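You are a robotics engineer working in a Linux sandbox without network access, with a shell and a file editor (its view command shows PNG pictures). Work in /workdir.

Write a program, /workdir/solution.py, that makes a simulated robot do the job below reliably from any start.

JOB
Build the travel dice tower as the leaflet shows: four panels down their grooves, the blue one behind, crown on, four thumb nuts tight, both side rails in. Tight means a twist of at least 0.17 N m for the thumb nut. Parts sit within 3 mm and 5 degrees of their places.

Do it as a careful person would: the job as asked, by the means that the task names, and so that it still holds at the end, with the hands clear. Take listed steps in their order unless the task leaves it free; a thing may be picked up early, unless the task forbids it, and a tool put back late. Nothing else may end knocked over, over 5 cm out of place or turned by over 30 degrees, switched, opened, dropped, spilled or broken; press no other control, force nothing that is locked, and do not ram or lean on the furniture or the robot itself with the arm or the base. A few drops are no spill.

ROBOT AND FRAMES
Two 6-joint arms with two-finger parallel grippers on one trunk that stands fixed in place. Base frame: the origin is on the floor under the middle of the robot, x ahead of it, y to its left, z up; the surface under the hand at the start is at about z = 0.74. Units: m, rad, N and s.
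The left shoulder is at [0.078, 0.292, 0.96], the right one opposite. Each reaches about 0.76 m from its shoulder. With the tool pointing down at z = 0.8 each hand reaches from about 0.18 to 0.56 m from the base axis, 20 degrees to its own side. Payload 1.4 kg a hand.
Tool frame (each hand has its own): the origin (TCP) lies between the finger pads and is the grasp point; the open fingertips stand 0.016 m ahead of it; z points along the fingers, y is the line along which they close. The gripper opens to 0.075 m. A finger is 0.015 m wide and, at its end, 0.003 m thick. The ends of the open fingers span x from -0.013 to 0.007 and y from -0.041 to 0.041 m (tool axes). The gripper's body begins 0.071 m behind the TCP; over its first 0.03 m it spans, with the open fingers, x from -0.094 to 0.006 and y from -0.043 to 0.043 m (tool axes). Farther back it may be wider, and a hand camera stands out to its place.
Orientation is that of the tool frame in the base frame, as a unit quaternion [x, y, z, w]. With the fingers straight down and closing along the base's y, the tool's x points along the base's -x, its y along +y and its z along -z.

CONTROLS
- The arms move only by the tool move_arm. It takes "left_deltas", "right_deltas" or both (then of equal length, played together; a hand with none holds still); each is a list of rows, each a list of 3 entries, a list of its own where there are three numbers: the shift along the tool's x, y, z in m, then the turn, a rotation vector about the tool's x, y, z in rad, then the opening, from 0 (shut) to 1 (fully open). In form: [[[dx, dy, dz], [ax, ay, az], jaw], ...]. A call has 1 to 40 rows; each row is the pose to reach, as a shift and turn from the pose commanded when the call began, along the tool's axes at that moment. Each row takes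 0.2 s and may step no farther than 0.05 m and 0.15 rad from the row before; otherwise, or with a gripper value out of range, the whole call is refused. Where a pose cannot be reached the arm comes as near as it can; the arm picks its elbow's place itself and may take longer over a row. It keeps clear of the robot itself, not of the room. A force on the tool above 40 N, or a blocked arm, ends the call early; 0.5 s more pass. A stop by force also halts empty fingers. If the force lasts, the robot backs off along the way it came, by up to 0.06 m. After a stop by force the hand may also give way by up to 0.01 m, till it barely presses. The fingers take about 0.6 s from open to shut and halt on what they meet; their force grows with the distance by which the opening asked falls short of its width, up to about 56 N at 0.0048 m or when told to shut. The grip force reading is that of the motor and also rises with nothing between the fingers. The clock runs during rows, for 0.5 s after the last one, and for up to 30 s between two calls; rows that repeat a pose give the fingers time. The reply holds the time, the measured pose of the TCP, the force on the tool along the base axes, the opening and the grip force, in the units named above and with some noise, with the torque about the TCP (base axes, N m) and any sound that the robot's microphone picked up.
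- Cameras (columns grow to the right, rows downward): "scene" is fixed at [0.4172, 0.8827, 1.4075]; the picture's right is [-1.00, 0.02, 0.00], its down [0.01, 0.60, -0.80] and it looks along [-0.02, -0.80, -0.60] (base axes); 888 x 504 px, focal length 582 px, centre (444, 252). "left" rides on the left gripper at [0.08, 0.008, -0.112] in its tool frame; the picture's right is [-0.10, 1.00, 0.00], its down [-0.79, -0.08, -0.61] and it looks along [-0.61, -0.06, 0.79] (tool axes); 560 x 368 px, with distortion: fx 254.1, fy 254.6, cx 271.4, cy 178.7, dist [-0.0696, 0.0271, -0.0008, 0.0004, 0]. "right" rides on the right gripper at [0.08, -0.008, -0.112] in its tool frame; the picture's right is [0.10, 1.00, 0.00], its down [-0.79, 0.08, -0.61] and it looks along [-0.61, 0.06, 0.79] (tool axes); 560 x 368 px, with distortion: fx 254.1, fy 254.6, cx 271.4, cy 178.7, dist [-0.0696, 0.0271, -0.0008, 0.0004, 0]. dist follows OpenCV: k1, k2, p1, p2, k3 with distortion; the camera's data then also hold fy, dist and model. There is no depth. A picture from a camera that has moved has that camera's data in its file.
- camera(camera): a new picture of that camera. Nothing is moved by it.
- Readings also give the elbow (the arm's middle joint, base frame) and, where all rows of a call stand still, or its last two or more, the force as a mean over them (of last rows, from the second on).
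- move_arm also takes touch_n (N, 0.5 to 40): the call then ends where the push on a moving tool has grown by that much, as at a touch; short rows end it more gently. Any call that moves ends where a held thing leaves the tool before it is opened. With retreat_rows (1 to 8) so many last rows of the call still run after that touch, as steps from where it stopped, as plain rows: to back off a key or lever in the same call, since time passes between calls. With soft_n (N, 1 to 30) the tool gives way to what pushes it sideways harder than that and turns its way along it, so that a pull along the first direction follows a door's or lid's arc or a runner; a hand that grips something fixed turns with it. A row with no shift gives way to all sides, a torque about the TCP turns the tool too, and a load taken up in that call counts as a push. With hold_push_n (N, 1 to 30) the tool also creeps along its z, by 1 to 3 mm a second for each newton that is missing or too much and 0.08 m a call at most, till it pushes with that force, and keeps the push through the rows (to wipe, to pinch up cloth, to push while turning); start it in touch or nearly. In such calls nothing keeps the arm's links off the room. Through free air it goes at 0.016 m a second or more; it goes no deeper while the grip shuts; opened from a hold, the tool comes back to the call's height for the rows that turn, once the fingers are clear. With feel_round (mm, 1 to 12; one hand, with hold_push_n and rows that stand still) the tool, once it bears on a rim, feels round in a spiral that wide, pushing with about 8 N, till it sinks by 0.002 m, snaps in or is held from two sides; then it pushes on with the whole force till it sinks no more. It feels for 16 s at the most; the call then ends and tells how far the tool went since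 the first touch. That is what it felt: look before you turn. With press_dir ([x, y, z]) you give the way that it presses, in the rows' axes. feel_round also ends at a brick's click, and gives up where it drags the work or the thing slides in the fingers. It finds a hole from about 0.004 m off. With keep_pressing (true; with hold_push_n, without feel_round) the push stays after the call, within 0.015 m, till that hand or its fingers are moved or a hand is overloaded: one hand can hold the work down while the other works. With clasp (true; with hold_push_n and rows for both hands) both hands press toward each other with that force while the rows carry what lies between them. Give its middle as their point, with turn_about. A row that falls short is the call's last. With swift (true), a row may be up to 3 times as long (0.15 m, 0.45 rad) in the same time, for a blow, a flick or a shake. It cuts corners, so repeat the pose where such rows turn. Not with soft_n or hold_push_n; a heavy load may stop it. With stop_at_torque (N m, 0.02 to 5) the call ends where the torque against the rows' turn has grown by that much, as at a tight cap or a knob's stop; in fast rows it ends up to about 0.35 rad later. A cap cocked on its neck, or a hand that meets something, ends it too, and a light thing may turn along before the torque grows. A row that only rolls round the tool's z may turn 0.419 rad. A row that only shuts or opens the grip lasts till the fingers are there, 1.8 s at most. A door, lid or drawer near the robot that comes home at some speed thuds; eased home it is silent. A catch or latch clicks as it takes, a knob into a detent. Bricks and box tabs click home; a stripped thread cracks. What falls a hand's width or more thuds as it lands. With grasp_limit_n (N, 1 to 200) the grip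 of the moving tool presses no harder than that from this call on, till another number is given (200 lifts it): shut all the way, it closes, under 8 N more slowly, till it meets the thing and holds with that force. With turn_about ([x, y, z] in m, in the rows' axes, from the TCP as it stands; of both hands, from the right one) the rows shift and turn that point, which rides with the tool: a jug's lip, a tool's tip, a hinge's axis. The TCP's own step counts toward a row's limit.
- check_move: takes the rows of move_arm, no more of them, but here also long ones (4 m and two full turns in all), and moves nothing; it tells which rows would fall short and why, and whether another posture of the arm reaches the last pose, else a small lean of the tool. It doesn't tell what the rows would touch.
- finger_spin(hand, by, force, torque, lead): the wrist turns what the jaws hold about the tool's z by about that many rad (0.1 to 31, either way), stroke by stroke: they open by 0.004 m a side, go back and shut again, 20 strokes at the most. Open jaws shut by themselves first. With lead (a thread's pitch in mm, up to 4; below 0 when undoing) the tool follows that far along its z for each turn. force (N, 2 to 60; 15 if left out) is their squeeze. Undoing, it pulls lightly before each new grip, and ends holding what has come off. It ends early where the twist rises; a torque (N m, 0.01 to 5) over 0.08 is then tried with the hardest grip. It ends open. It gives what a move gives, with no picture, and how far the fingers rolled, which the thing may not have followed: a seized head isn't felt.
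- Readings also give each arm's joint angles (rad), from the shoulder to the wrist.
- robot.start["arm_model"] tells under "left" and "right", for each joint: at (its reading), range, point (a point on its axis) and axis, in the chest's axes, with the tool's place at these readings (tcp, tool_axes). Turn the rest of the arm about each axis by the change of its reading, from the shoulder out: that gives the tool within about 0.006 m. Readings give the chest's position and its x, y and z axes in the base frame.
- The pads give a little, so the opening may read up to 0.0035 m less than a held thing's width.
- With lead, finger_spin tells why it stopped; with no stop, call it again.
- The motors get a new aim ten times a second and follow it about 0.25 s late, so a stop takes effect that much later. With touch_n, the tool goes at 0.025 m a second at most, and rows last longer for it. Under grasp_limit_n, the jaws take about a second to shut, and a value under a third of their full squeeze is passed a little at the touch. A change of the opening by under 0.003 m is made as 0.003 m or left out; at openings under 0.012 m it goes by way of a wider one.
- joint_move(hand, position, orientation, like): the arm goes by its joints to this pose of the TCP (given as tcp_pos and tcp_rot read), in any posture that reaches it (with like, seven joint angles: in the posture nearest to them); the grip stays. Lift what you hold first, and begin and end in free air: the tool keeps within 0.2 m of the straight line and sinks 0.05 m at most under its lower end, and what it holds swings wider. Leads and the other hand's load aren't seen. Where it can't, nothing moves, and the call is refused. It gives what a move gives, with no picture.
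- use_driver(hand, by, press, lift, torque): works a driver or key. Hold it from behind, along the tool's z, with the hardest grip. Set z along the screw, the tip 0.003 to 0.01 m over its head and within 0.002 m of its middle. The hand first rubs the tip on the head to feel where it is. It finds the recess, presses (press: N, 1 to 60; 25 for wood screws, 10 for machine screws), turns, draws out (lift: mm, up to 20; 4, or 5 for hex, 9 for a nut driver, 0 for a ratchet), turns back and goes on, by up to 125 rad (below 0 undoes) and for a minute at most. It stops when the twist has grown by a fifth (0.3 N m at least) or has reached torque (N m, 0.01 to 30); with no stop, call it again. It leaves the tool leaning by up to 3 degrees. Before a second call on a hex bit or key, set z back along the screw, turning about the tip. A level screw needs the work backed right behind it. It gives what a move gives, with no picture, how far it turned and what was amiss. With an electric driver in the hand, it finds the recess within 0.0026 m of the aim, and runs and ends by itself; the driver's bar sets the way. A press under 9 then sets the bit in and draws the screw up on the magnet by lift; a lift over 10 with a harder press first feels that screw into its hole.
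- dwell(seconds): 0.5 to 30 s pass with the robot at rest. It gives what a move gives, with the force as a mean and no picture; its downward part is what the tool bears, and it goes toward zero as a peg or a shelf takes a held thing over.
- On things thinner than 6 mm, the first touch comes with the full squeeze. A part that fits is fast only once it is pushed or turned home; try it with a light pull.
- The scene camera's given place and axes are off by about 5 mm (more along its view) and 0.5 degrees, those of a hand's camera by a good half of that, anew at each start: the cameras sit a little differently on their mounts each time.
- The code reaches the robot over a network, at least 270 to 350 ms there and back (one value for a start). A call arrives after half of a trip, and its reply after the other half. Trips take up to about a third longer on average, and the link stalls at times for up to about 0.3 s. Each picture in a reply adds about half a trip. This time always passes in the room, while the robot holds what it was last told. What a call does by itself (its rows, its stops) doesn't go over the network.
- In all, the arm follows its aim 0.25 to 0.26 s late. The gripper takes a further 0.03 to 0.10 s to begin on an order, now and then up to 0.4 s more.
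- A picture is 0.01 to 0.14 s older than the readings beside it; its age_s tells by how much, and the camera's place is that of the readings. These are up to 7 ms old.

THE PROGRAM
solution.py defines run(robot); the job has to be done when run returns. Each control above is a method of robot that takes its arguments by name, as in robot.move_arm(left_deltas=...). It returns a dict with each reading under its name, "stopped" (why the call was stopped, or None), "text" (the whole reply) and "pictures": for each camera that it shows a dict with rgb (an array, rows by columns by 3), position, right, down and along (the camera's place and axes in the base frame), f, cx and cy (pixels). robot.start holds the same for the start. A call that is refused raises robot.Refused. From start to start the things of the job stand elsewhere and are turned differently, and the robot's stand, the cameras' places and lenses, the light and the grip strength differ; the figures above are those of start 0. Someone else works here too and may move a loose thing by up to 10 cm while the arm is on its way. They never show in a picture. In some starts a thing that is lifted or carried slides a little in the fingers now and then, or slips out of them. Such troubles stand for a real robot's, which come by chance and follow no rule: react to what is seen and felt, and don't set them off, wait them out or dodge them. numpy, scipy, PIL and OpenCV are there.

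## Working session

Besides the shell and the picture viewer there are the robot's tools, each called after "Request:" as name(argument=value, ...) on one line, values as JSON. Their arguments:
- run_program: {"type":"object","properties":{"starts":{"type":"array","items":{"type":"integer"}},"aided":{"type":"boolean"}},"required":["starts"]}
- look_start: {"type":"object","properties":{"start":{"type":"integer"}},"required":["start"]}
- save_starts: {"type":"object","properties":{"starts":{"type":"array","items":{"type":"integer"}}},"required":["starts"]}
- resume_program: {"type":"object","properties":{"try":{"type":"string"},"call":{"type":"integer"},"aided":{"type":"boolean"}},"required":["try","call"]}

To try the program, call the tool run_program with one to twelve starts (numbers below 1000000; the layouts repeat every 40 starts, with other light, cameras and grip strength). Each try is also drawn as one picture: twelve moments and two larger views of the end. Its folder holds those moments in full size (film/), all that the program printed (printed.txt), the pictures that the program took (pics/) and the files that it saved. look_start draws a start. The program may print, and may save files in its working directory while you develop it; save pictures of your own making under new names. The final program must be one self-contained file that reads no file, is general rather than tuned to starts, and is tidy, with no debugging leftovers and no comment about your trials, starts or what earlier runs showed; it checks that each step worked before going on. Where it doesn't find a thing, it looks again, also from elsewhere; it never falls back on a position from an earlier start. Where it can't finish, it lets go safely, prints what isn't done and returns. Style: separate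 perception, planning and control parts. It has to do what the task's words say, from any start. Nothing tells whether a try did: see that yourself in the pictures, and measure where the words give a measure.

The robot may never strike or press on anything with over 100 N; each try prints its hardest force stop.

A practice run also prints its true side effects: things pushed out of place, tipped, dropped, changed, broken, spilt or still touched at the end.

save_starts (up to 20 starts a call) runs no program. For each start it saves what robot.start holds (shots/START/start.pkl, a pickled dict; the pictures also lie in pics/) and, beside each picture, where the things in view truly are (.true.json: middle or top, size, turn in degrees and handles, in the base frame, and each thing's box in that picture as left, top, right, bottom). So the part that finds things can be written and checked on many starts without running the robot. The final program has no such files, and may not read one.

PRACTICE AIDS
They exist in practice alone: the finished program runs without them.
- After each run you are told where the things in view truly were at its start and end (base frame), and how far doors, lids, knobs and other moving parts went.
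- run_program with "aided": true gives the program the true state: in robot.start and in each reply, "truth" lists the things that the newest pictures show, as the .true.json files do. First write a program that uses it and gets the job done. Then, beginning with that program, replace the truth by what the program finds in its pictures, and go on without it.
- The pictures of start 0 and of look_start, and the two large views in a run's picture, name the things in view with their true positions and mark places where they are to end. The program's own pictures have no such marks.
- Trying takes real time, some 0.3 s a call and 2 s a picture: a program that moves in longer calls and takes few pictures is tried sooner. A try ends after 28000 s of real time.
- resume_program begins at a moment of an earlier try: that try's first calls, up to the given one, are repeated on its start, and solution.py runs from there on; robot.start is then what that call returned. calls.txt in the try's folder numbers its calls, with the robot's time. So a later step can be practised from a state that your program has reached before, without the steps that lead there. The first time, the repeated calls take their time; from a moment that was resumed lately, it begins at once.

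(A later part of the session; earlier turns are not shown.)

```bash
cd /workdir; sed -n 1,380p src/80_job.py
```

```text
# ======================================================================
# The job
# ======================================================================

JOLT = sd6(0.8, 0, 0, 0.4)
NUDGED = (sd6(3, 0.1, 0.05, 1.5),)
SHOVED = NUDGED + (sd6(12, 0.1, 0.05, 6),)
SLID = (sd_in_pads(3, 3), sd_in_pads(8, 9))
LIGHT_GRIP = 18
TWIST_AIMS = (0.34, 0.32, 0.3, 0.28)  # N m as read, friction included; less if the fingers keep slipping


class Builder:
    """The steps of the job and the skills that they share."""

    def __init__(self, robot):
        self.world = World(robot.start)
        self.arms = Arms(robot, self.world)
        self.start_pictures = robot.start['pictures']

    # -- looking

    def look(self, hand, *names, wider=NUDGED):
        """Takes a picture and corrects the poses of these things; tells for each whether it was seen."""
        world = self.world
        view, seen = world.view(hand, self.arms.picture(hand)), []
        for name in names:
            by_crown = name == 'frame' and world.things['crown'].parent == 'frame' and world.recognise(view, 'crown', wider)
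            if world.root(name):
                leeway = SLID[:1 + (name not in NUTS)] if name in PANELS or world.root(name) == hand else ()
            else:
                leeway = () if by_crown or name != 'frame' and world.base(name) == 'frame' else wider
            seen.append(world.recognise(view, name, leeway) or by_crown or False)
        return seen

    def face(self, hand, groups, distances, unlike=(), **wishes):
        """Takes a hand to where its camera sees these groups of points."""
        for attempt in range(2):
            for q in choose_view(self.world, hand, groups, distances, unlike, **wishes):
                if np.array_equal(q, self.world.q[hand]) or self.arms.travel(hand, q, jaw=OPENING):
                    return self.world.camera(hand)[0][:3, 3]
            if attempt or self.holding(OTHER[hand]):
                raise Trouble(f'the {hand} hand finds no place to look from')
            self.arms.park(OTHER[hand])

    def holding(self, hand):
        return next((name for name in self.world.known() if self.world.things[name].parent == hand), None)

    def eye_at(self, point):
        """The free hand that is nearer to a point."""
        return max(SIDE, key=lambda hand: (not self.holding(hand), SIDE[hand] * point[1]))

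    def eye_for(self, name):
        world = self.world
        return self.eye_at((world.pose(name) if name in world.known() else world.things[name].last_seen)[:3, 3])

    def inspect(self, hand, name, also=(), before=(), unlike=(), wider=NUDGED, tries=3):
        """Looks at a thing from one place after another, until it is seen."""
        eyes, size = list(unlike), self.world.things[name].shape.radius
        for _ in range(tries):
            eyes.append(self.face(hand, [marks_of(self.world, name)], (0.17 + 0.6 * size, 0.22 + size), eyes))
            if self.look(hand, *before, name, *also, wider=wider)[len(before)]:
                return True
        return False

    def confirm(self, name, holder):
        """Whether a thing is seen where it is supposed to be, from each of two sides."""
        hand = self.eye_for(name)
        return (self.inspect(hand, name, before=[holder], wider=(), tries=2) and
                self.inspect(hand, name, before=[holder], unlike=[self.world.camera(hand)[0][:3, 3]], wider=(), tries=2))

    def find(self, hand, name, centre, reach):
        """Searches the table round a point for the frame, the stand or the tray."""
        world, eyes, thing = self.world, [], self.world.things[name]
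        near_yaw, shape = None if thing.last_seen is None else yaw_of(thing.last_seen), None
        if name == 'stand':
            shape = stand_shape([panel for panel in world.on('stand') if panel != 'clear'])
        elif name == 'frame':
            shape = frame_shape(b for part in world.on('frame') if part != 'clear'
                                for b in world.things[part].shape.placed(world.things[part].T))
        for attempt in range(7):
            spot = np.array(centre) + world.rng.uniform(-0.08, 0.08, 2) * (attempt > 0)
            eyes.append(self.face(hand, [disc(spot, 0.15, TABLE + 0.03)], (0.33, 0.45), eyes[-2:]))
            view = world.view(hand, self.arms.picture(hand))
            for seen in world.scan(view, name, centre, reach, shape, near_yaw=near_yaw if attempt < 4 else None)[:1]:
                if seen.merit() > 0.52:
                    world.adopt(hand, name, seen)
                    if self.inspect(hand, name, unlike=eyes[-1:], wider=SHOVED, tries=2):
                        return
                    world.forget(name, remember=False)
        raise Trouble(f'the {name} was not found')

    # -- the first look round

    def learn_cameras(self):
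        for hand in SIDE:
            picture = self.start_pictures[hand]
            for attempt in range(4):
                if self.world.learn_mount(hand, picture):
                    break
                self.arms.slide(hand, shift(0, 0.03 * SIDE[hand], 0) @ self.world.pose(hand) @ turn('z', 0.2))
                picture = self.arms.picture(hand)
            self.world.view(hand, picture)

    def survey(self):
        world = self.world
        if 'tray' not in world.known():
            self.find('right', 'tray', (0.44, -0.28), 0.2)
        if 'stand' not in world.known():
            self.find('left', 'stand', (0.41, 0.3), 0.2)
        self.arms.park('right')
        middle = (world.pose('stand')[:2, 3] + world.pose('tray')[:2, 3]) / 2
        if 'frame' not in world.known():
            self.find('left', 'frame', middle, 0.2)
        world.charted = True
        self.arms.park('left')
        if not self.inspect('right', 'frame', also=['tray', 'stand'], wider=SHOVED):
            world.forget('frame')
            raise Trouble('the frame is not where it was seen')
        self.find_fittings()
        self.arms.park('right')
        front = min(apply(world.pose(name), world.things[name].shape.corners)[:, 0].min() for name in ('stand', 'tray'))
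        strip = lattice(front - span(0, 0.13, 5), middle[1] + span(-0.1, 0.1, 5), [TABLE + MM])
        eyes = []
        while len(eyes) < 3 and (not eyes or world.table_edge > max(front - 0.07, 0.22)):
            eyes.append(self.face('left', [strip], (0.26, 0.34), eyes))
            self.look('left', 'frame', 'stand', 'tray')
            world.find_table_edge(world.latest['left'], front, middle[1])

    def find_fittings(self):
        """Searches the tray, and round where they were last, for the missing crown, nuts and rails."""
        world, eyes = self.world, []
        leads = {kind: [] for kind in (('crown',), NUTS, RAILS)}
        spots, unseen = places_to_search(world)
        near = np.linalg.norm(spots[:, None] - spots, axis=2) < 0.11
        for _ in range(18):
            if set(FITTINGS) <= set(world.known()):
                return
            unseen[world.solid(FITTINGS).distance(spots - (0, 0, 6 * MM)) < 0] = 0
            best = (near @ unseen + 0.01 * world.rng.random(len(spots))).argmax()
            hand, wanted = self.eye_at(spots[best]), near[best] & (unseen >= np.median(unseen[near[best]]))
            eyes.append(self.face(hand, [spots[wanted]], (0.22, 0.32), eyes[-2:]))
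            self.look(hand, 'tray', 'frame')
            for kind, poses in leads.items():
                world.spot_fittings(world.latest[hand], kind, spots[best], 0.16, poses)
            unseen[world.in_sight(hand, spots) & (np.linalg.norm(spots - spots[best], axis=1) < 0.16)] *= 0.45
            unseen[wanted] *= 0.8
        raise Trouble('not found: ' + ', '.join(name for name in FITTINGS if name not in world.known()))

    # -- taking and letting go

    def stand_off(self, hand, T, room=None):
        """Joint readings a little back from a tool pose; with `room`, where that has space for them."""
        poses = np.array([shift(0, 0, up) @ T @ shift(0, 0, -back) for up, back in
                          [(0.012, 0.045), (0.005, 0.04), (0.03, 0.02), (0.042, 0.0), (0.0, 0.03)]])
        q, slack = self.world.joints_for(hand, within_reach(hand, poses, self.world.joints_for))
        return q[np.minimum(np.minimum(slack, room.gaps(q) if room else 1), SPARE_REACH / 2).argmax()]

    def reach_for(self, hand, name, grip):
        """Looks at a thing from just above and goes down round it with open fingers."""
        world, arms = self.world, self.arms
        planned, holder = world.pose(name), world.things[name].parent
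        arms.go(hand, self.stand_off(hand, planned @ grip, Room(world, hand, opening=OPENING, partner=False)), jaw=OPENING)
        seen = self.look(hand, *([holder] if holder else ['tray'] * (name in FITTINGS)), name)
        if not (seen[-1] or holder and seen[0]) or apart(planned, world.pose(name))[0] > 0.012:
            raise Trouble(f'the {name} is not where it was')
        T = world.pose(name) @ grip
        arms.slide(hand, T @ shift(0, 0, -0.03), jaw=width_of(name, grip) + MARGIN[kind_of(name)])
        arms.sync(hand)
        arms.slide(hand, T @ shift(0, 0, -0.01), step=7 * MM)
        arms.settle(hand, T, within=1.2 * MM)

    def feels(self, hand, name):
        """Whether the fingers stand as far apart as this thing is wide."""
        return -3.5 * MM < self.world.opening[hand] - width_of(name, self.world.relative(hand, name)) < 2.5 * MM

    def take(self, hand, name, grip):
        world = self.world
        self.reach_for(hand, name, grip)
        self.arms.grip(hand, 0)
        print('gripped', name, world.opening[hand], untwist(inv(grip) @ world.relative(hand, name)))
        if not self.feels(hand, name):
            self.let_go(hand)
            raise Trouble(f'the fingers missed the {name}')
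        world.things[name].taken_from = world.things[name].parent, world.things[name].T
        world.put(name, hand, self.between_pads(world.relative(name, hand), grip), sd_in_pads(1.5, 1.2))

    def lift(self, hand, name):
        self.arms.slide(hand, shift(0, 0, 0.035) @ self.arms.target(hand), step=6 * MM)
        self.arms.sync(hand)
        self.look(hand, name)

    @staticmethod
    def between_pads(held, grip):
        """A thing's pose in the tool, squared up and centred as the pads make it."""
        off = untwist(held @ grip)
        return twist(off * [1, 0, 1, 0, 1, 0]) @ inv(grip)

    def let_go(self, hand):
        """Opens the fingers a little and draws the hand back."""
        world, arms = self.world, self.arms
        arms.grip(hand, min(world.opening[hand] + RELEASE, OPENING))
        arms.slide(hand, world.chain(hand, self.stand_off(hand, arms.target(hand)))[6])

    # -- the frame

    def place_frame(self):
        """Carries the empty frame to where both hands reach it."""
        world = self.world
        goal = choose_frame_place(world)
        for _ in range(8):
            distance, angle = apart(world.pose('frame'), goal)
            if distance < 7 * MM and angle < 0.06:
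                return
            way = frame_way(world, goal)
            hand, grip, count = choose_frame_grip(world, way)
            if hand is None:
                raise Trouble('the frame is out of reach')
            self.arms.park(OTHER[hand])
            self.take(hand, 'frame', grip)
            self.carry_frame(hand, way[:count])
            if not self.inspect(hand, 'frame', also=['stand', 'tray'], wider=SHOVED):
                raise Trouble('the frame is not where it was put')
        raise Trouble('the frame does not get to its place')

    def carry_frame(self, hand, way):
        world, arms = self.world, self.arms
        grip, unloaded = inv(world.things['frame'].T), arms.lag[hand]
        raised = shift(0, 0, 9 * MM) @ arms.target(hand)
        for _ in range(4):
            arms.slide(hand, raised, step=4 * MM)
            arms.sync(hand)
            print('lift', untwist(inv(raised) @ world.pose(hand)), untwist(arms.lag[hand]), arms.reply[hand + '_force'])
        arms.follow(hand, shift(0, 0, 9 * MM) @ way @ grip)
        print('carried', untwist(inv(way[-1]) @ world.pose('frame')))
        arms.sync(hand)
        arms.slide(hand, shift(0, 0, 5 * MM) @ way[-1] @ grip, step=3 * MM)
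        arms.lag[hand] = unloaded
        arms.slide(hand, way[-1] @ grip, step=3 * MM)
        print('down', untwist(inv(way[-1]) @ world.pose('frame')))
        self.leave_frame(hand)
        self.let_go(hand)

    def leave_frame(self, hand):
        """Lowers the frame onto the table, unless it stands there already."""
        world, T = self.world, self.world.pose('frame')
        standing = flat(T[0, 3], T[1, 3], TABLE, yaw_of(T))
        if T[2, 3] > TABLE + 3 * MM and self.feels(hand, 'frame'):
            self.arms.slide(hand, standing @ inv(world.things['frame'].T), step=3 * MM)
        world.put('frame', None, standing, sd6(3, 0.2, 0.05, 1.5))

    # -- parts on their way to the frame

    def fetch(self, hand, name, seat):
        """Takes and lifts a part, unless the hand has it already, and tells its way into its seat."""
        world, frame = self.world, self.world.pose('frame')[None]
        if self.holding(hand) != name:
            plan = rate_plans(world, hand, name, seat, frame)[1][0]
            if plan is None:
                raise Trouble(f'the {name} is out of reach')
            self.take(hand, name, plan[0])
            self.lift(hand, name)
        return rate_plans(world, hand, name, seat, frame, inv(world.relative(name, hand)))[1][0][1]

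    def tool_for(self, hand, name, T):
        """The tool's pose that gives a held part this pose in the frame."""
        return self.world.pose('frame') @ T @ inv(self.world.relative(name, hand))

    def watch(self, hand, way):
        """Measures a held part against the frame with both cameras; tells how much doubt (m) is left."""
        world, name = self.world, way.name
        seen = np.array([self.look(eye, 'frame', name) for eye in (hand, OTHER[hand])], bool)
        doubt = max(world.doubt(name, 'frame', (s * way.half * MM, 0, 0)) for s in (-1, 1))
        print('watch', way.values(world.relative(name, 'frame')), 'doubt %.2f' % (1000 * doubt))
        return doubt if seen.any(0).all() else math.inf

    def take_aim(self, hand, way):
        """Measures a held part once more, right over its seat."""
        if all(self.watch(hand, way) > 2 * MM for _ in range(2)):
            raise Trouble(f'the {way.name} is not seen well enough over its seat')

    def has_entered(self, hand, way):
        """Whether a part that has gone down is in its seat, and not beside that of a frame that has given way."""
        seen = [self.look(OTHER[hand], 'frame')[0], self.look(hand, 'frame', way.name)[0]]
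        off = apply(inv(way.seat) @ self.world.relative(way.name, 'frame'), np.outer((-1, 1), (way.half * MM, 0, 0)))
        print('entered', seen, off / MM)
        return any(seen) and np.abs(off[:, 1]).max() < 6 * MM and (way.name not in RAILS or off[:, 2].max() < 4 * MM)

    def present(self, hand, way):
        """Brings a held part near its seat, and the other hand to where it sees both."""
        world, name, eyes = self.world, way.name, []
        q = world.joints_for(hand, np.array([self.tool_for(hand, name, T) for T in way.passes()]))[0]
        self.arms.go(hand, q[1])
        mouth = apply(world.pose('frame') @ way.seat, (0, 0, way.depth * MM))
        for bearable in (1.05, 1.2, 1.6):
            groups = [marks_of(world, 'frame', mouth), marks_of(world, name, mouth)]
            near, steep = ((0.11, 0.19), 0.0) if name in NUTS else ((0.17, 0.25), 0.3)
            eyes.append(self.face(OTHER[hand], groups, near, eyes, partner=q, steep=steep))
            if self.watch(hand, way) < bearable * MM:
                return self.arms.sync(hand)
        raise Trouble(f'the {name} cannot be seen well enough over the frame')

    def steer(self, hand, way, *rows):
        """Takes a held part through rows of Entry values; tells where it has got to."""
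        self.arms.follow(hand, [self.tool_for(hand, way.name, way.pose(*row)) for row in rows])
        at = way.values(self.world.relative(way.name, 'frame'))
        print('steer', np.array(rows[-1]), '->', at, self.arms.reply[hand + '_force'])
        return at

    def poise(self, hand, way, values, within=1.2 * MM):
        self.arms.settle(hand, self.tool_for(hand, way.name, way.pose(*values)), way.half * MM * 2, within, 5 * MM)

    def deliver(self, hand, name, seat, insert, holder='frame'):
        """Puts a part in a seat by the given skill, which tells whether it went in."""
        world, way, done = self.world, self.fetch(hand, name, seat), False
        self.present(hand, way)
        try:
            down = insert(hand, way)
            world.loosen('frame', JOLT)
            done = down and (name in NUTS or self.has_entered(hand, way))
        finally:
            if not done and self.feels(hand, name):
                self.withdraw(hand, way)
        if not done:
            raise Trouble(f'the {name} did not go in')
        T = way.seat @ shift(0, 0, NUT_TRAVEL * MM * (insert == self.insert_nut))
        drop = max((world.relative(name, 'frame') - T)[2, 3] / MM, 0)
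        world.put(name, holder, world.relative('frame', holder) @ T, sd6(0.5, 1.2 + 0.5 * drop, 0.3, 0.3))
        if name in RAILS:
            world.loosen(name, np.array([2 * MM, 0, 1.5 * MM, 0, 0.04, 0]))
        self.let_go(hand)

    def fit_part(self, name):
        """Takes a part to its seat with the hand that reaches best; a nut may change hands on the crown."""
        world, seat = self.world, SEAT[name]
        if world.things[name].parent != 'frame' or name in RAILS and self.stands_high(name):
            if world.things[name].parent is None and (name in PANELS or name in RAILS and world.pose(name)[2, 2] < 0.97):
                self.take_up_fallen(name)
            hand = world.root(name)
            if not hand:
                if name in NUTS:
                    self.stand_up(name)
                hand, rating = choose_hand(world, name, seat)
                if name in NUTS and rating < 0.02 and world.pose(name)[2, 3] < TABLE + 0.1:
                    self.deliver(choose_hand(world, name, NUT_REST)[0], name, NUT_REST, self.set_down, 'crown')
                    hand = choose_hand(world, name, seat)[0]
            self.deliver(hand, name, seat, getattr(self, 'insert_' + kind_of(name)))
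        self.check_seated(name)

    def withdraw(self, hand, way):
        height = way.values(self.world.relative(way.name, 'frame'))[2]
        self.arms.slide(hand, shift(0, 0, (12 - min(height, 0)) * MM) @ self.world.pose(hand), step=5 * MM)
        self.arms.sync(hand)

    def stands_high(self, name):
        """Looks at a part that has been let go, and tells whether it has stuck on its way down."""
        world, eyes = self.world, []
        seen = any([self.look(eye, 'frame', name, wider=())[1] for eye in SIDE])
        for bearable in (1, 1.3) if name in RAILS else (2,):
            if not seen or max(world.doubt(name, 'frame', end) for end in ends_of(name)) > bearable * MM:
                seen |= self.inspect(self.eye_for(name), name, before=['frame'], unlike=eyes, wider=())
                eyes.append(world.camera(self.eye_for(name))[0][:3, 3])
        if not seen or self.over_seat(name) < -2.5:
            world.forget(name)
            raise Trouble(f'the {name} is not seen in its place')
        print('seated', untwist(inv(SEAT[name]) @ world.relative(name, 'frame')), self.over_seat(name), max(world.doubt(name, 'frame', end) for end in ends_of(name)))
        return self.over_seat(name) > {'panel': 4, 'crown': 2, 'rail': 3.2, 'nut': math.inf}[kind_of(name)]

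    def over_seat(self, name):
        """How far (mm) a part is above its seat, at its higher end."""
        return (apply(self.world.relative(name, 'frame'), ends_of(name))[:, 2].max() - SEAT[name][2, 3]) / MM

    def check_seated(self, name):
        """Sees that a part is in its seat; a panel or the crown is pressed home if it stands high."""
        high = self.stands_high(name)
        if high and name not in RAILS:
            self.press_home(name)
            high = self.stands_high(name)
```

```bash
cd /workdir; sed -n 380,750p src/80_job.py
```

```text
            high = self.stands_high(name)
        if high:
            raise Trouble(f'the {name} does not go home')
        if name in PANELS:
            self.note_home(name, self.world.things[name].T, 0.4)

    def note_home(self, name, T, doubt):
        """Takes a part that had the pose T in the frame to have sunk into its seat."""
        self.world.put(name, 'frame', shift(0, 0, (SEAT[name] - T)[2, 3]) @ T, sd6(0.5, doubt, 0.3, 0.3))

    def press_home(self, name):
        """Takes hold of a part that has stuck and works it down."""
        world = self.world
        hand = choose_hand(world, name, SEAT[name])[0]
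        plan = rate_plans(world, hand, name, SEAT[name], world.pose('frame')[None])[1][0]
        if plan is None:
            raise Trouble(f'the {name} is out of reach')
        self.take(hand, name, plan[0])
        T = world.things[name].taken_from[1]
        self.arms.follow(hand, [self.tool_for(hand, name, shift(0, 0, (SEAT[name][2, 3] - T[2, 3] - 8 * MM) * k / 16) @ T
                                              @ turn('y', 0.02 * math.sin(k * math.pi / 2))) for k in range(1, 17)])
        self.note_home(name, T, 1.2)
        self.let_go(hand)

    def lower_home(self, hand, way, reach):
        """Lets a part that has entered down into its seat, as far as the fingers have room."""
        short = shortfall(self.world, way, inv(self.world.relative(way.name, hand)))
        goal, height = (short or -5) - way.depth, way.values(self.world.relative(way.name, 'frame'))[2]
        while height > short + 3 - way.depth:
            low = max(goal, height - 55)
            before, height = height, self.steer(hand, way, *[(reach, 0, h) for h in np.arange(low, height, 5)[::-1]])[2]
            if height > before - 2:
                return height < short + (25 if way.name in PANELS else 5) - way.depth
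        return True

    # -- the skills for each kind of part

    def insert_panel(self, hand, way):
        """One corner of the foot is swept along a post till it slips into the groove; then the other sinks in."""
        self.arms.slide(hand, self.tool_for(hand, way.name, way.pose(*OVER_GROOVE)), step=5 * MM)
        self.arms.sync(hand)
        self.take_aim(hand, way)
        self.poise(hand, way, (31, -2, -4, 0.1, 0.16))
        at = self.steer(hand, way, *np.linspace((31, -2, -4, 0.1, 0.16), (38.5, -2, -4, 0.1, 0.16), 5))
        inside, last = min(at[0] + 2.4, 38.5), (38.5, -2, -4, 0.1, 0.16)
        for sweep in (5, -6, 8, -9):
            far, pressed = (41, sweep, -4, 0.1, 0.16), (43.5, 0, -4, 0.1, 0.08)
            at, last = self.steer(hand, way, *np.linspace(last, far, 9), *np.linspace(far, pressed, 7)), pressed
            if at[0] > inside:
                break
        self.steer(hand, way, *np.linspace(pressed, (43.5, 0, -4, 0.1, 0), 4),
                   *[(43.5 - k / 5, 0, -4 - k / 3, 0.1 - k / 150, 0.025 * math.sin(k * math.pi / 3)) for k in range(1, 13)],
                   *np.linspace((41, 0, -8, 0.02, 0), (40, 0, -16, 0, 0), 4))
        for swing in (0.04, 0.07, None):
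            at = way.values(self.world.relative(way.name, 'frame'))
            if at[2] + 79 * at[3] < -8:
                return self.lower_home(hand, way, PANEL_HALF)
            if swing:
                self.steer(hand, way, *[(42, 0, -12 - k / 4, 0, swing * math.sin(k * math.pi / 4)) for k in range(1, 17)])
        return False

    def insert_crown(self, hand, way):
        """The crown circles a little as it sinks onto the studs' points."""
        self.poise(hand, way, (0, 0, 4))
        self.take_aim(hand, way)
        self.poise(hand, way, (0, 0, 3), 0.8 * MM)
        for radius in (1.5, 3, 4.5):
            t = np.arange(1, 19)
            wide = radius * np.minimum(1, np.minimum(t, 18 - t) / 4)
            at = self.steer(hand, way, *np.column_stack([wide * np.cos(t), wide * np.sin(t), 2 - 0.55 * t, 0 * t, 0.008 * wide * np.sin(0.6 * t)]))
            if at[2] < -4.5:
                return self.lower_home(hand, way, 0)
        return False

    def insert_rail(self, hand, way):
        """One end of the rail goes into the slot and, clear of its floor, along to its end; then the other sinks in."""
        self.arms.slide(hand, self.tool_for(hand, way.name, way.pose(46, 0, 7, 0.08)), step=5 * MM)
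        self.arms.sync(hand)
        self.take_aim(hand, way)
        self.poise(hand, way, (46, 0, 3, 0.08))
        for swing in (1.5, 3, 4.5):
            self.steer(hand, way, *[(46, swing * math.sin(k * math.pi / 3), 2 - 0.65 * k, 0.08) for k in range(1, 13)])
            self.steer(hand, way, *[(reach, 0, -3.5, 0.08) for reach in span(47, 53 + swing / 2, 7)])
            at = self.steer(hand, way, *[(54 - k / 4, 0, -4 - 0.45 * k, max(0.08 - 0.009 * k, -0.01), 0.012 * swing * math.sin(k * math.pi / 3))
                                         for k in range(1, 13)], (48, 0, -10), (48, 0, -10))
            if max(at[2], at[2] + 96 * at[3]) < -4:
                return True
            self.steer(hand, way, (48, 0, -4, 0.04), (46, 0, -1, 0.08))
        return False

    def set_down(self, hand, way):
        self.poise(hand, way, (0, 0, 3 - way.depth))
        return self.steer(hand, way, *[(0, 0, h - way.depth) for h in (1, -1, -3, -3)])[2] < 2 - way.depth

    def insert_nut(self, hand, way):
        """The nut is set on the stud's point, turned and pulled lightly, at spot after spot till it holds."""
        self.poise(hand, way, (0, 0, 5))
        for radius, count in [(0, 1), (0, 1), (1.8, 5), (3.4, 9)]:
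            self.take_aim(hand, way)
            for angle in np.arange(count) * 4 * math.pi / count:
                x, y = radius * math.cos(angle), radius * math.sin(angle)
                self.poise(hand, way, (x, y, 3.5), 0.8 * MM)
                self.steer(hand, way, *[(x, y, height) for height in (2.5, 1.5, 0.5, -0.5, -1.5, -3)],
                           *[(x + 1.5 * math.cos(t), y + 1.5 * math.sin(t), -4) for t in range(7)])
                pressed = self.steer(hand, way, *[(x, y, -5, 0, yaw) for yaw in span(0, FIRST_TURN, 10)])[2]
                pulled = self.steer(hand, way, *[(x, y, height, 0, FIRST_TURN) for height in (0, 6, 6, 6)])[2]
                if pulled < min(pressed + 5, 1.6):
                    self.steer(hand, way, *[(x, y, -3, 0, FIRST_TURN)] * 2)
                    return True
                self.steer(hand, way, *[(x, y, 14, 0, yaw) for yaw in np.r_[FIRST_TURN, span(FIRST_TURN, 0, 10)]])
        return False

    def screw_down(self, name):
        """Turns a nut down its thread, stroke by stroke with a light grip, and then tight."""
        world, arms = self.world, self.arms
        if world.things[name].parent != 'frame':
            self.fit_part(name)
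        hand, G = choose_stroke(world, name)
        if hand is None:
            raise Trouble(f'the {name} is out of reach')
        arms.park(OTHER[hand])
        self.reach_for(hand, name, G[0])
        arms.lag[hand], wide, height, down = np.eye(4), WIDTH['nut'] + MARGIN['nut'], NUT_TRAVEL, False
        aims = itertools.chain(TWIST_AIMS, itertools.repeat(TWIST_AIMS[-1]))
        for _ in range(int(12 + 10 * NUT_TRAVEL / (STROKE_STEP * len(G)))):
            nut = world.pose(name)
            here = np.argmin([apart(world.pose(hand), T)[1] for T in nut @ G])
            back = nut @ G[np.r_[here:0:-3, 0, 0, 0]]
            arms.follow(hand, back, [wide] * (len(back) - 1) + [0], swift=True, grasp_limit_n=HARDEST_GRIP if down else LIGHT_GRIP)
            if not self.feels(hand, name):
                raise Trouble(f'the fingers missed the {name}')
            if down:
                resists = self.tighten(hand, nut, G[0], next(aims))
            else:
                arms.follow(hand, nut @ G[np.r_[2:len(G):2, -1]], swift=True, stop_at_torque=0.1)
                resists = bool(arms.reply['stopped'])
            arms.grip(hand, wide)
            world.loosen(name, sd6(0, 0.6, 0, 0))
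            world.loosen('frame', JOLT / 3)
            if not any(self.look(hand, 'frame', name)):
                raise Trouble('the frame is not where it was')
            before, height = height, self.over_seat(name)
            print('stroke', height, down, resists)
            if down and resists and height < 1.5:
                return self.let_go(hand)
            down = not down and (resists and height < 1.5 or max(before, height) < 0.2)
        raise Trouble(f'the {name} does not get tight')

    def tighten(self, hand, nut, grip, aim):
        """Turns by small steps till the twist is there, and presses the tower down so that it doesn't turn along."""
        arms, pressed, twists = self.arms, shift(0, 0, -12 * MM) @ nut, [0.0]
        arms.follow(hand, through([nut @ grip, pressed @ grip], 4 * MM, 1))
        for angle in np.arange(0.05, 0.85, 0.05):
            arms.follow(hand, [pressed @ turn('z', -angle) @ grip] * 2)
            twists.append(arms.reply[hand + '_ft_torque'][2])
            if np.mean(twists[-2:]) > aim:
                break
        arms.follow(hand, through([pressed @ turn('z', -angle) @ grip, nut @ turn('z', 0.05 - angle) @ grip], 4 * MM, 1))
        print('twists', twists)
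        return np.mean(twists[-2:]) > aim

    # -- when something has gone wrong

    def free_hand(self, hand):
        """Notes a part that has left the fingers; lets go of what isn't carried, and lifts the hand."""
        world, name = self.world, self.holding(hand)
        if name == 'frame':
            self.leave_frame(hand)
        elif name and self.feels(hand, name):
            return
        elif name:
            world.forget(name)
        if world.opening[hand] < OPENING - 5 * MM:
            self.let_go(hand)
        self.arms.rise(hand)

    def relocate(self, name):
        """Looks at the frame, the stand or the tray, and searches for it if it has gone; tells how far it moved."""
        world, hand = self.world, self.eye_for(name)
        if name in world.known():
            before = world.pose(name)
            if self.inspect(hand, name, wider=SHOVED, tries=2):
                return apart(before, world.pose(name))[0]
            world.forget(name)
        self.find(hand, name, world.things[name].last_seen[:2, 3], 0.14)
        return apart(world.things[name].last_seen, world.pose(name))[0]

    def seek(self, name):
        """Looks for a part that has gone: in its seat if it was there, where it was taken from, then round about."""
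        world, thing = self.world, self.world.things[name]
        world.forget(name)
        places = [thing.taken_from] if thing.taken_from else []
        if places and np.linalg.norm((inv(world.pose('frame') @ SEAT[name]) @ thing.last_seen)[:2, 3]) < 0.025:
            places.insert(0, ('frame', SEAT[name] @ shift(0, 0, 3 * MM)))
        for holder, T in places:
            world.put(name, holder, T, sd6(1, 3, 0.5, 1))
            if self.confirm(name, holder or 'tray') and (holder != 'frame' or self.over_seat(name) > -2.5):
                return
            world.forget(name, remember=False)
        if name in PANELS or name in RAILS and thing.taken_from:
            return self.find_fallen(name)
        try:
            self.find_fittings()
        except Trouble:
            if name in NUTS:
                raise
            self.find_fallen(name)

    def find_fallen(self, name):
        """Searches round where it was last for a panel, a rail or the crown that may lie or lean in any way."""
        world, eyes = self.world, []
        for attempt in range(8):
            spot = world.things[name].last_seen[:2, 3] + world.rng.uniform(-0.15, 0.15, 2) * min(attempt / 2, 1)
            hand = self.eye_at(spot)
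            eyes.append(self.face(hand, [disc(spot, 0.14, TABLE + 0.03)], (0.3, 0.42), eyes[-2:]))
            self.look(hand, *BASES)
            if world.spot_fallen(world.latest[hand], name, spot) and self.confirm(name, 'frame'):
                return
            world.forget(name, remember=False)
        raise Trouble(f'the {name} was not found')

    def set_aside(self, hand, name, T):
        """Sets a held part down in the open, with the tool at the pose T."""
        world, arms = self.world, self.arms
        arms.go(hand, world.joints_for(hand, shift(0, 0, 0.03) @ T)[0])
        arms.settle(hand, T, within=1.5 * MM)
        world.things[name].taken_from = None, world.pose(name)
        world.put(name, None, world.pose(name), sd6(3, 3, 2, 1))
        self.let_go(hand)

    def take_up_fallen(self, name):
        """Takes up a fallen panel or rail; while the grip won't do for the tower, it is set down more handily."""
        world = self.world
        for _ in range(4):
            hand, grip, slant, T = choose_rescue(world, name)
            if hand is None:
                break
            try:
                self.take(hand, name, grip @ slant)
            except Trouble:
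                break
            grip = head_first(world, name, grip)
            world.put(name, hand, inv(grip), sd_in_pads(3, 3))
            self.lift(hand, name)
            if T is None:
                return
            self.set_aside(hand, name, T @ inv(grip) @ inv(world.relative(name, hand)))
            if not self.confirm(name, store_of(name)):
                raise Trouble(f'the {name} is not where it was put')
        world.forget(name)
        raise Trouble(f'the fallen {name} cannot be taken up')

    def study_nut(self, name):
        """Looks closely at a loose nut from several sides, and notes which way up it lies."""
        world, hand, eyes, views = self.world, self.eye_for(name), [], []
        middle, weight, rival = apply(world.pose(name), world.things[name].shape.middle), 0, 0
        while len(views) < 3 or len(views) < 6 and rival > 0.82 * weight:
            eyes.append(self.face(hand, [marks_of(world, name)], (0.14, 0.2), eyes[-3:], steep=0.1))
            self.look(hand, 'tray', 'frame')
            views.append(world.rests_seen(world.latest[hand], name, middle))
            T, weight, rival = weigh_rests(views)
        print('postures', T is not None and posture_of(T), weight, rival, len(views))
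        if weight < 3 * len(views):
            world.forget(name)
            raise Trouble(f'the {name} is not where it was')
        world.put(name, None, T, sd6(3, 0.3, 0.1, 10))
        world.recognise(world.latest[hand], name)

    def stand_up(self, name):
        """Rights a fallen nut: the hand takes it leaning one way and sets it down leaning the other."""
        world, tumbles = self.world, 0
        while posture_of(world.pose(name)):
            hand, grip, T = choose_tumble(world, name)
            tumbles += 1
            if hand is None or tumbles > 5:
                raise Trouble(f'the fallen {name} cannot be stood up')
            self.take(hand, name, grip)
            self.lift(hand, name)
            self.set_aside(hand, name, T)
            self.study_nut(name)

    def put_back(self, hand):
        """Sets a held part down where it was taken from."""
        world, arms, name = self.world, self.arms, self.holding(hand)
        holder, T = world.things[name].taken_from
        clear = 22 * MM if holder == 'stand' else 3 * MM

        def tool(up, across=0.0):
            return shift(0, 0, up) @ world.pose(holder) @ T @ shift(0, across) @ inv(world.relative(name, hand))
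        arms.go(hand, world.joints_for(hand, tool(0.035))[0])
        self.look(hand, holder or 'tray', name)
        arms.settle(hand, tool(clear))
        arms.follow(hand, [tool(up, 0.1 * up * math.sin(k)) for k, up in enumerate(np.arange(clear, -3 * MM, -MM))])
        world.put(name, holder, T, sd6(1.5, 0.5, 0.5, 1))
        self.let_go(hand)

    def survey_again(self, subject):
        """Finds the frame anew, and the stand or the tray that a step takes its part from."""
        world, thing = self.world, self.world.things.get(subject)
        self.relocate('frame')
        for name in ('stand', 'tray'):
            needed = subject == 'frame' or thing and thing.parent not in ('frame', *SIDE) and store_of(subject) == name
            if (needed or name not in world.known()) and self.relocate(name) > 5 * MM and name == 'tray':
                for fitting in set(FITTINGS) & set(world.on(None)):
                    world.forget(fitting)

    def recover(self, subject, afresh):
        """Frees the hands and finds again what a step needs; with `afresh`, a held part is put back first."""
        world = self.world
        for hand in SIDE:
            self.free_hand(hand)
        if world.table_edge is None:
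            return
        try:
            world.charted = False
            self.survey_again(subject)
            world.charted = subject not in PANELS
            if subject in SEAT and world.root(subject) not in SIDE:
                if subject not in world.known() or not self.inspect(self.eye_for(subject), subject, tries=2):
                    self.seek(subject)
        finally:
            world.charted = True
        if afresh and world.root(subject) in SIDE:
            self.put_back(world.root(subject))
        self.find_fittings()
        if subject in NUTS and world.things[subject].parent in (None, 'crown'):
            self.study_nut(subject)

    # -- the leaflet

    def steps(self):
        """Each step's title, the thing that it handles, and its action."""
        def each(verb, action, names):
            return [(f'{verb} the {name}', name, functools.partial(action, name)) for name in names]
        return [('learn the cameras', None, self.learn_cameras), ('find the kit', None, self.survey),
                ('set the frame', 'frame', self.place_frame), *each('fit', self.fit_part, PANELS + ('crown',) + NUTS),
                *each('tighten', self.screw_down, NUTS), *each('fit', self.fit_part, RAILS)]

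    def clear_hands(self):
        """Puts back what the hands still hold and takes them away from the work."""
        for hand in SIDE:
            self.free_hand(hand)
            if self.holding(hand):
                self.put_back(hand)
        for hand in SIDE:
            self.arms.park(hand)

    def insist(self, title, subject, action):
        """Tries a step several times, each time a little differently; tells whether it worked."""
        for attempt in range(7):
            self.world.whim = 0.005 * attempt
            try:
                if attempt:
                    self.recover(subject, afresh=attempt in (3, 5))
                action()
                return True
            except (Trouble, np.linalg.LinAlgError) as trouble:
                print(f'{title}: {trouble}', loud=True)
        return False


def run(robot):
    builder = Builder(robot)
    left_over = list(itertools.dropwhile(lambda step: builder.insist(*step), builder.steps()))
    titles = [title for title, _, _ in left_over]
    if not builder.insist('clear the hands', None, builder.clear_hands):
        titles.append('clear the hands')
    print('Not done: ' + ', '.join(titles) if titles else 'The dice tower is built.', loud=True)
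```

```bash
cd /workdir; cat src/40_vision.py; cat src/70_control.py
```

```text
# ======================================================================
# Perception
# ======================================================================

COLOURS = {  # from the logarithms of red, green and blue, with the fingers taken as grey
    'green': lambda r, g, b: ramp(g - r, 0.2, 0.4) * ramp(g - b, 0.0, 0.12),
    'blue': lambda r, g, b: ramp(b - r, 0.15, 0.4) * ramp(b - g, 0.1, 0.25),
    'red': lambda r, g, b: ramp(r - g, 0.25, 0.5) * ramp(b - g, -0.22, -0.08),
    'yellow': lambda r, g, b: ramp(1.9 * g - b - 0.9 * r, 0.25, 0.5) * ramp(r - g, -0.1, 0.05),
    'brass': lambda r, g, b: ramp(1.9 * g - b - 0.9 * r, 0.3, 0.55) * ramp(g - b, 0.45, 0.7) * ramp(r - g, -0.1, 0.05),
    'wood': lambda r, g, b: ramp(r - b, 0.24, 0.4) * ramp(r - g, 0.07, 0.14),
    'brown': lambda r, g, b: ramp(r - g, 0.06, 0.13),
    'plain': lambda r, g, b: 1 - COLOURS['wood'](r, g, b),
}


class View:
    """A hand camera's picture, with its lens and the part of it that the gripper leaves free."""

    def __init__(self, hand, picture):
        self.hand, self.rgb = hand, np.asarray(picture['rgb'], np.float32) / 255
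        self.height, self.width = self.rgb.shape[:2]
        self.focal = np.array([picture['f'], picture.get('fy', picture['f'])], float)
        self.centre = np.array([picture['cx'], picture['cy']], float) - 0.5
        self.dist = np.array(picture.get('dist', np.zeros(5)), float)
        u, _, vt = np.linalg.svd(np.column_stack([picture['right'], picture['down'], picture['along']]))
        self.read_pose = pose(u @ vt, picture['position'])
        self.glare = ramp(cv2.blur(self.rgb.max(2), (3, 3)), 0.8, 0.88)
        self.rgb *= 0.42 / max(float(np.median(self.rgb[:self.height // 2])), 0.02)
        self.tone = np.sqrt(self.rgb)
        self.free = np.ones((self.height, self.width), np.uint8)
        self.white = np.zeros(3, np.float32)
        self.cache = {}

    def mask_gripper(self, tool, opening):
        """Leaves out the gripper (tool: its pose in the camera) and takes its grey as white."""
        covered = np.zeros_like(self.free)
        for P in gripper_hulls(opening):
            uv = np.clip(self.project(apply(tool, P)), -2000, 2000)
            cv2.fillConvexPoly(covered, cv2.convexHull(np.rint(uv).astype(np.int32)), 1)
        self.free = 1 - cv2.dilate(covered, np.ones((5, 5), np.uint8))
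        logs = np.log(self.rgb[cv2.erode(covered, np.ones((15, 15), np.uint8)) > 0] + 0.02)
        self.white = np.median(logs - logs.mean(1, keepdims=True), 0)
        self.cache = {}

    def without(self, uv):
        """A copy in which the surroundings of these pixels are left out, too."""
        view = copy.copy(self)
        view.free, view.cache = self.free.copy(), {}
        for u, v in np.rint(uv).astype(int).tolist():
            cv2.circle(view.free, (u, v), 2, 0, -1)
        return view

    def project(self, P):
        depth = np.maximum(P[..., 2], 1e-3)
        x, y = P[..., 0] / depth, P[..., 1] / depth
        k1, k2, p1, p2, k3 = self.dist
        r2 = np.minimum(x * x + y * y, 4.0)
        g = 1 + r2 * (k1 + r2 * (k2 + r2 * k3))
        return np.stack([x * g + 2 * p1 * x * y + p2 * (r2 + 2 * x * x),
                         y * g + p1 * (r2 + 2 * y * y) + 2 * p2 * x * y], -1) * self.focal + self.centre

    def sample(self, image, uv, layer=None):
        """The image's values at these pixels; 0 off the picture and on the gripper."""
        u, v = np.rint(uv[..., 0]), np.rint(uv[..., 1])
        inside = (u > 2) & (u < self.width - 3) & (v > 2) & (v < self.height - 3)
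        u, v = np.where(inside, u, 0).astype(int), np.where(inside, v, 0).astype(int)
        return (image[v, u] if layer is None else image[layer, v, u]) * (inside & (self.free[v, u] > 0))

    def shows(self, P):
        """Whether points (in the camera) fall on the free part of the picture."""
        return (self.sample(self.free, self.project(P)) > 0) & (P[..., 2] > 0.02)

    def colour(self, name):
        if name not in self.cache:
            logs = np.log(cv2.GaussianBlur(self.rgb, (0, 0), 0.8) + 0.02) - self.white
            self.cache[name] = COLOURS[name](*cv2.split(logs))
        return self.cache[name]

    def edge_layers(self, blur):
        """How much edge there is near each pixel, for each of twelve directions."""
        if 'edges' not in self.cache:
            tone = cv2.GaussianBlur(self.tone, (0, 0), 0.8)
            grey = tone.mean(2, keepdims=True)
            tone = np.concatenate([grey * 3 ** 0.5, 2 * (tone - grey)], 2)
            gx, gy = cv2.Sobel(tone, -1, 1, 0, scale=0.125), cv2.Sobel(tone, -1, 0, 1, scale=0.125)
            a, b = (gx * gx - gy * gy).sum(2), 2 * (gx * gy).sum(2)
            power, angle = np.hypot(a, b), np.arctan2(b, a)
            power = power / (power + 0.045 ** 2) * self.free
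            self.cache['edges'] = [power * np.exp(3 * (np.cos(angle - k * math.pi / 6) - 1)) for k in range(12)]
        if blur not in self.cache:
            wide = int(4 * blur + 6) | 1
            self.cache[blur] = np.stack([cv2.GaussianBlur(e, (0, 0), blur) - cv2.blur(cv2.blur(e, (wide, wide)), (wide, wide))
                                         for e in self.cache['edges']]) * np.float32(1.5 + blur)
        return self.cache[blur]

    def nearest_edges(self, uv, normal, reach):
        """For each point: the offset (px) along its normal to the likeliest edge, and that edge's weight."""
        s = np.arange(-2 * reach - 2, 2 * reach + 3) * 0.5
        along = np.column_stack([normal[:, 1], -normal[:, 0]])
        profile = 0
        for t in (-1.2, 0, 1.2):
            X = (uv[:, None] + s[:, None] * normal[:, None] + t * along[:, None]).astype(np.float32)
            profile = profile + cv2.remap(self.tone, X[..., 0], X[..., 1], cv2.INTER_CUBIC, borderMode=cv2.BORDER_REPLICATE) / 3
        step = profile[:, 2:] - profile[:, :-2]
        grey = step.mean(2, keepdims=True)
        m = np.sqrt(3 * grey[..., 0] ** 2 + 4 * ((step - grey) ** 2).sum(2))
        inner, s = m[:, 1:-1], s[2:-2]
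        peak = (inner >= m[:, :-2]) & (inner > m[:, 2:]) & (inner > 0.02)
        rank = np.where(peak, np.sqrt(inner) * np.exp(-0.5 * (s / (0.6 * reach)) ** 2), 0)
        i, k = np.arange(len(uv)), rank.argmax(1)
        a, b, c = m[i, k], m[i, k + 1], m[i, k + 2]
        offset = s[k] + 0.25 * np.clip((a - c) / np.minimum(a - 2 * b + c, -1e-6), -1, 1)
        return offset, np.where(rank[i, k] > 0, np.minimum(b / 0.1, 1.0), 0)


class Fit:
    """Fits one shape to one view. Poses are the shape's in the camera; `others` may hide it."""

    def __init__(self, view, shape, others, rng):
        self.view, self.shape, self.others, self.rng = view, shape, others, rng

    def unhidden(self, C, P, inner=False):
        """With `inner`, a point inside the shape stands for the surface in front of it."""
        seen = ~self.shape.hides(inv(C)[:3, 3], P) | (inner and self.shape.distance(P) < 0)
        seen[seen] = ~self.others.hides(np.zeros(3), apply(C, P[seen]))
        return seen

    def outline(self, C):
        """The visible edge points with their directions, pixels, normals and weights."""
        P, D = self.shape.edges(inv(C)[:3, 3])
        Pc = apply(C, P)
        uv = self.view.project(Pc)
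        tangent = self.view.project(apply(C, P + self.shape.step * D)) - uv
        length = np.linalg.norm(tangent, axis=1)
        seen = self.view.shows(Pc) & (length > 0.3)
        seen[seen] = self.unhidden(C, P[seen])
        normal = tangent[seen, ::-1] * (-1, 1) / length[seen, None]
        return P[seen], D[seen], uv[seen], normal, np.minimum(1, length[seen] / 2.5)

    def colour_scores(self, C, poses):
        score = np.zeros(len(poses))
        for colour, P, gain in self.shape.patches:
            P = P[self.unhidden(C, P, True)]
            if len(P):
                score += gain * self.view.sample(self.view.colour(colour), self.view.project(apply(poses, P))).mean(1)
        return score

    def scores(self, C, poses, blur, count):
        """How well each pose explains the picture, going by what is visible at the pose C."""
        P, D = self.shape.edges(inv(C)[:3, 3])
        pick = self.rng.permutation(len(P))[:4 * count]
        pick = pick[self.unhidden(C, P[pick])][:count]
        if len(pick) < 8:
            return np.zeros(len(poses))
        uv = self.view.project(apply(poses, P[pick]))
        tangent = self.view.project(apply(poses, P[pick] + MM * D[pick])) - uv
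        layer = np.rint(np.arctan2(tangent[..., 0], -tangent[..., 1]) * 12 / math.pi).astype(int) % 12
        weight = np.linalg.norm(tangent, axis=2)
        edges = (self.view.sample(self.view.edge_layers(blur), uv, layer) * weight).sum(1) / (weight.sum(1) + 1e-9)
        return edges + self.colour_scores(C, poses)

    def search(self, C, cov, blurs, count=200):
        """A cross-entropy search round the pose C, whose twist has this covariance."""
        mean, spread, stiff = np.zeros(6), cov, np.linalg.inv(cov)
        centre = pose(None, self.shape.middle)
        to_centre = adjoint(inv(centre))

        def posed(x):
            return C @ centre @ twist(to_centre @ x) @ inv(centre)
        for blur in blurs:
            X = mean + self.rng.standard_normal((count, 6)) @ np.linalg.cholesky(spread).T
            score = self.scores(posed(mean), np.array([posed(x) for x in X]), blur, 200) - 0.002 * (X @ stiff * X).sum(1)
            best = X[np.argsort(-score)[:count // 10]]
            spread = 0.7 * (best - mean).T @ (best - mean) / len(best) + 0.15 * spread
            mean = best[:len(best) // 2].mean(0)
        return posed(mean)

    def refine(self, C, expected, cov, reaches=(3, 2, 2)):
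        """Robust least squares on the edges, from C and held loosely to the expected pose."""
        stiff = 0.1 * np.linalg.inv(cov)
        for reach in reaches:
            P, _, uv, normal, share = self.outline(C)
            if len(P) < 12:
                return None
            offset, weight = self.view.nearest_edges(uv, normal, reach)
            Pc = apply(C, P)
            G = np.column_stack([((self.view.project(Pc + 1e-5 * C[:3, k]) - uv) * normal).sum(1) for k in range(3)]) / 1e-5
            J, x, home = np.hstack([G, np.cross(P, G)]), np.zeros(6), untwist(inv(C) @ expected)
            for _ in range(6):
                W = share * weight / (1 + ((offset - J @ x) / (0.2 * reach + 0.1)) ** 2) ** 2
                H = J.T @ (J * W[:, None])
                x = np.linalg.solve(H + stiff, J.T @ (W * offset) + stiff @ home)
            C = C @ twist(x)
        rest = offset - J @ x
        matched = share * (np.abs(rest) < 0.7) * ramp(weight, 0.15, 0.4)
        return Sighting(C, H, J.T @ (W * rest), matched.sum() / share.sum(), share.sum(), self.colour_share(C))

    def colour_share(self, C):
        """How much of the shape's own colour, or glare, shows where it should (1 if that is not in view)."""
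        view, values = self.view, []
        for colour, P, gain in self.shape.patches:
            P = apply(C, P[self.unhidden(C, P, True)])
            uv = view.project(P[view.shows(P)])
            if gain > 0:
                values += list(np.maximum(view.sample(view.colour(colour), uv), 0.8 * view.sample(view.glare, uv)))
        return float(np.mean(values)) if len(values) > 2 else 1.0

    def best(self, C, cov, tries=2):
        """The best fit near an expected pose."""
        corners = self.shape.corners[apply(C, self.shape.corners)[:, 2] > 0.03]
        if not len(corners):
            return None
        uv = self.view.project(apply(C, corners))
        moves = [self.view.project(apply(C @ twist(0.01 * x), corners)) - uv for x in np.linalg.cholesky(cov).T]
        doubt = 100 * np.median(np.linalg.norm(moves, axis=(0, 2)))
        blurs = [b for b in (6, 6, 4, 4, 2.5, 2.5, 1.5, 1.5) if b < max(2.6, 0.8 * doubt)]
        starts = [C] + [self.search(C, 1.5 * cov, blurs) for _ in range(tries if doubt > 1.0 else 0)]
        found = [s for s in (self.refine(start, C, cov) for start in starts) if s]
        return max(found, key=Sighting.merit, default=None)


class Sighting:
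    """A fitted pose with the edges' information about it and how well the shape matched."""

    def __init__(self, C, information, gradient, matched, size, colour):
        self.C, self.information, self.gradient = C, information, gradient
        self.matched, self.size, self.colour = matched, size, colour

    def merit(self):
        return self.matched * self.size / (self.size + 10) * (0.5 + 0.5 * self.colour)

    def evidence(self):
        """Unlike the merit, this grows with the length of edge that the shape explains."""
        return max(self.matched - 0.45, 0) * self.size * (0.5 + 0.5 * self.colour)


# ======================================================================
# Control
# ======================================================================

class Trouble(Exception):
    """A step went wrong in a way that another try may mend."""


HARDEST_GRIP = 200
HOME = {hand: shift(0.28, 0.4 * SIDE[hand], 1.0) @ hand_down(0, 0.1) for hand in SIDE}


class Arms:
    """Moves the arms to true poses. The joints are soft, so each aim is set off by what the arm lagged before."""

    def __init__(self, robot, world):
        self.robot, self.world, self.read = robot, world, {}
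        self._note(robot.start)
        self.aim = dict(self.read)
        self.lag = {hand: np.eye(4) for hand in SIDE}
        self.jaw = {hand: OPENING for hand in SIDE}

    def _note(self, reply, moved=None, detour=0.0):
        self.reply = reply
        for hand in SIDE:
            self.read[hand] = pose(Rotation.from_quat(reply[hand + '_tcp_rot']).as_matrix(), reply[hand + '_tcp_pos'])
            self.world.note_joints(hand, solve_joints(hand, self.read[hand])[0], detour * (hand == moved))
            self.world.opening[hand] = reply[hand + '_grip_width']

    def picture(self, hand):
        return self.robot.camera(camera=hand)['pictures'][hand]

    def target(self, hand):
        """The true pose that the tool was last sent to."""
        return self.world.chain(hand, solve_joints(hand, self.aim[hand] @ inv(self.lag[hand]))[0])[6]

    def sync(self, hand):
        """Takes the place where the tool has come to rest as the one that it was sent to."""
        self.lag[hand] = inv(self.read[hand]) @ self.aim[hand]

    def _send(self, hand, aims, jaws, detour=0.0, **options):
        for first in range(0, len(aims), 40):
            part = list(zip(aims, jaws))[first:first + 40]
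            steps = [untwist(inv(self.aim[hand]) @ aim) for aim, _ in part]
            rows = [[d[:3].tolist(), d[3:].tolist(), float(np.clip(jaw / OPENING, 0, 1))] for d, (_, jaw) in zip(steps, part)]
            try:
                reply = self.robot.move_arm(**{hand + '_deltas': rows}, **options)
            except self.robot.Refused as refusal:
                raise Trouble(f'the {hand} arm refused a move: {refusal}')
            self._note(reply, hand, detour)
            self.aim[hand], self.jaw[hand] = part[-1]
            if reply['stopped'] or 'out of reach' in reply['text']:
                self.aim[hand], self.lag[hand] = self.read[hand], np.eye(4)
                if 'torque' in (reply['stopped'] or '') and 'stop_at_torque' in options:
                    self.jaw[hand] = part[0][1]
                    return
                raise Trouble(f'the {hand} arm stopped: {reply["stopped"] or "out of reach"}')

    def _play(self, hand, q, jaws=None, **options):
        jaws = np.broadcast_to(self.jaw[hand] if jaws is None else jaws, len(q))
        aims, widths, stride = [self.aim[hand]], [], 3 if options.get('swift') else 1
        for aim, jaw in zip(within_reach(hand, links(hand, q)[6] @ self.lag[hand]), jaws):
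            rows = through([aims[-1], aim], 0.048 * stride, 0.145 * stride)
            aims, widths = aims + rows, widths + [jaw] * len(rows)
        self._send(hand, aims[1:], widths, np.linalg.norm(q - self.world.q[hand], axis=1).max(), **options)

    def follow(self, hand, poses, jaws=None, **options):
        """Takes the tool through true poses, one in each fifth of a second."""
        q, slack = self.world.joints_for(hand, within_reach(hand, np.array(poses), self.world.joints_for))
        if slack.min() < -3 * MM:
            raise Trouble(f'the {hand} arm does not reach that far')
        self._play(hand, q, jaws, **options)

    def slide(self, hand, *poses, step=12 * MM, jaw=None):
        """Takes the tool along straight ways."""
        self.follow(hand, through([self.target(hand), *poses], step, min(0.12, 10 * step)), jaw)

    def settle(self, hand, T, lever=0.0, within=0.8 * MM, rise=7 * MM):
        """Comes down on a pose, again and again until the readings agree with it."""
        for attempt in range(4):
            self.sync(hand)
            self.follow(hand, through([self.target(hand), shift(0, 0, rise) @ T], 10 * MM, 0.1)
                        + [shift(0, 0, rise * k) @ T for k in (1, 0.7, 0.4, 0.15, 0, 0)])
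            distance, angle = apart(self.world.pose(hand), T)
            if distance + 0.5 * lever * angle < within * (1 + 0.3 * attempt):
                break
        if distance > 6 * MM:
            raise Trouble(f'the {hand} hand does not get to its place')
        self.sync(hand)

    def travel(self, hand, q, but=(), jaw=None):
        """Goes to these joint readings by a free way; False if there is none."""
        room = Room(self.world, hand, but, max(self.world.opening[hand], jaw or 0))
        nodes = None if room.gaps(q[None])[0] < 0 else find_path(room, self.world.q[hand], q, self.world.rng)
        if nodes is None:
            return False
        rows = []
        for a, b in zip(nodes, nodes[1:]):
            line = joint_line(a, b, 0.02)
            tools = links(hand, line)[6]
            pace = np.clip(room.gaps(line)[1:] / 0.04, 0.3, 1)[:, None] * (0.036, 0.13)
            time = np.r_[0, np.cumsum((np.array([apart(A, B) for A, B in zip(tools, tools[1:])]) / pace).max(1))]
            ticks = np.linspace(0, time[-1], math.ceil(time[-1]) + 1)[1:]
            rows += list(np.column_stack([np.interp(ticks, time, joint) for joint in line.T])) + [b]
        self.lag[hand] = np.eye(4)
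        self._play(hand, np.array(rows + [q]), jaw)
        distance, angle = apart(self.aim[hand], self.read[hand])
        if distance > 0.02 or angle > 0.1:
            self.aim[hand] = self.read[hand]
            raise Trouble(f'the {hand} arm fell short')
        self.aim[hand] = between(self.aim[hand], self.read[hand], 3)[0]
        self.sync(hand)
        return True

    def go(self, hand, q, but=(), jaw=None):
        """As travel; the other hand makes way if it must."""
        if not self.travel(hand, q, but, jaw):
            self.park(OTHER[hand])
            if not self.travel(hand, q, but, jaw):
                raise Trouble(f'the {hand} arm has no free way')

    def rise(self, hand):
        """Lifts a hand straight up toward the height of the kit's top, as far as it has reach and room."""
        T = self.target(hand)
        poses = shift(0, 0, np.arange(0, max(0.97 - T[2, 3], 0.005), 0.012)) @ T
        q, slack = self.world.joints_for(hand, poses)
        gaps = Room(self.world, hand).gaps(q)
        count = np.argmin(np.r_[(slack > 0) & (gaps > min(gaps[0], 8 * MM) - 2 * MM), False])
        if count > 1:
            self.follow(hand, poses[1:count])

    def park(self, hand):
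        q = solve_joints(hand, HOME[hand])[0]
        if np.abs(q - self.world.q[hand]).max() > 0.1 and not self.travel(hand, q):
            raise Trouble(f'the {hand} arm has no free way home')

    def grip(self, hand, width):
        self._send(hand, [self.aim[hand]] * 2, [width] * 2, grasp_limit_n=HARDEST_GRIP)
        return self.world.opening[hand]
```

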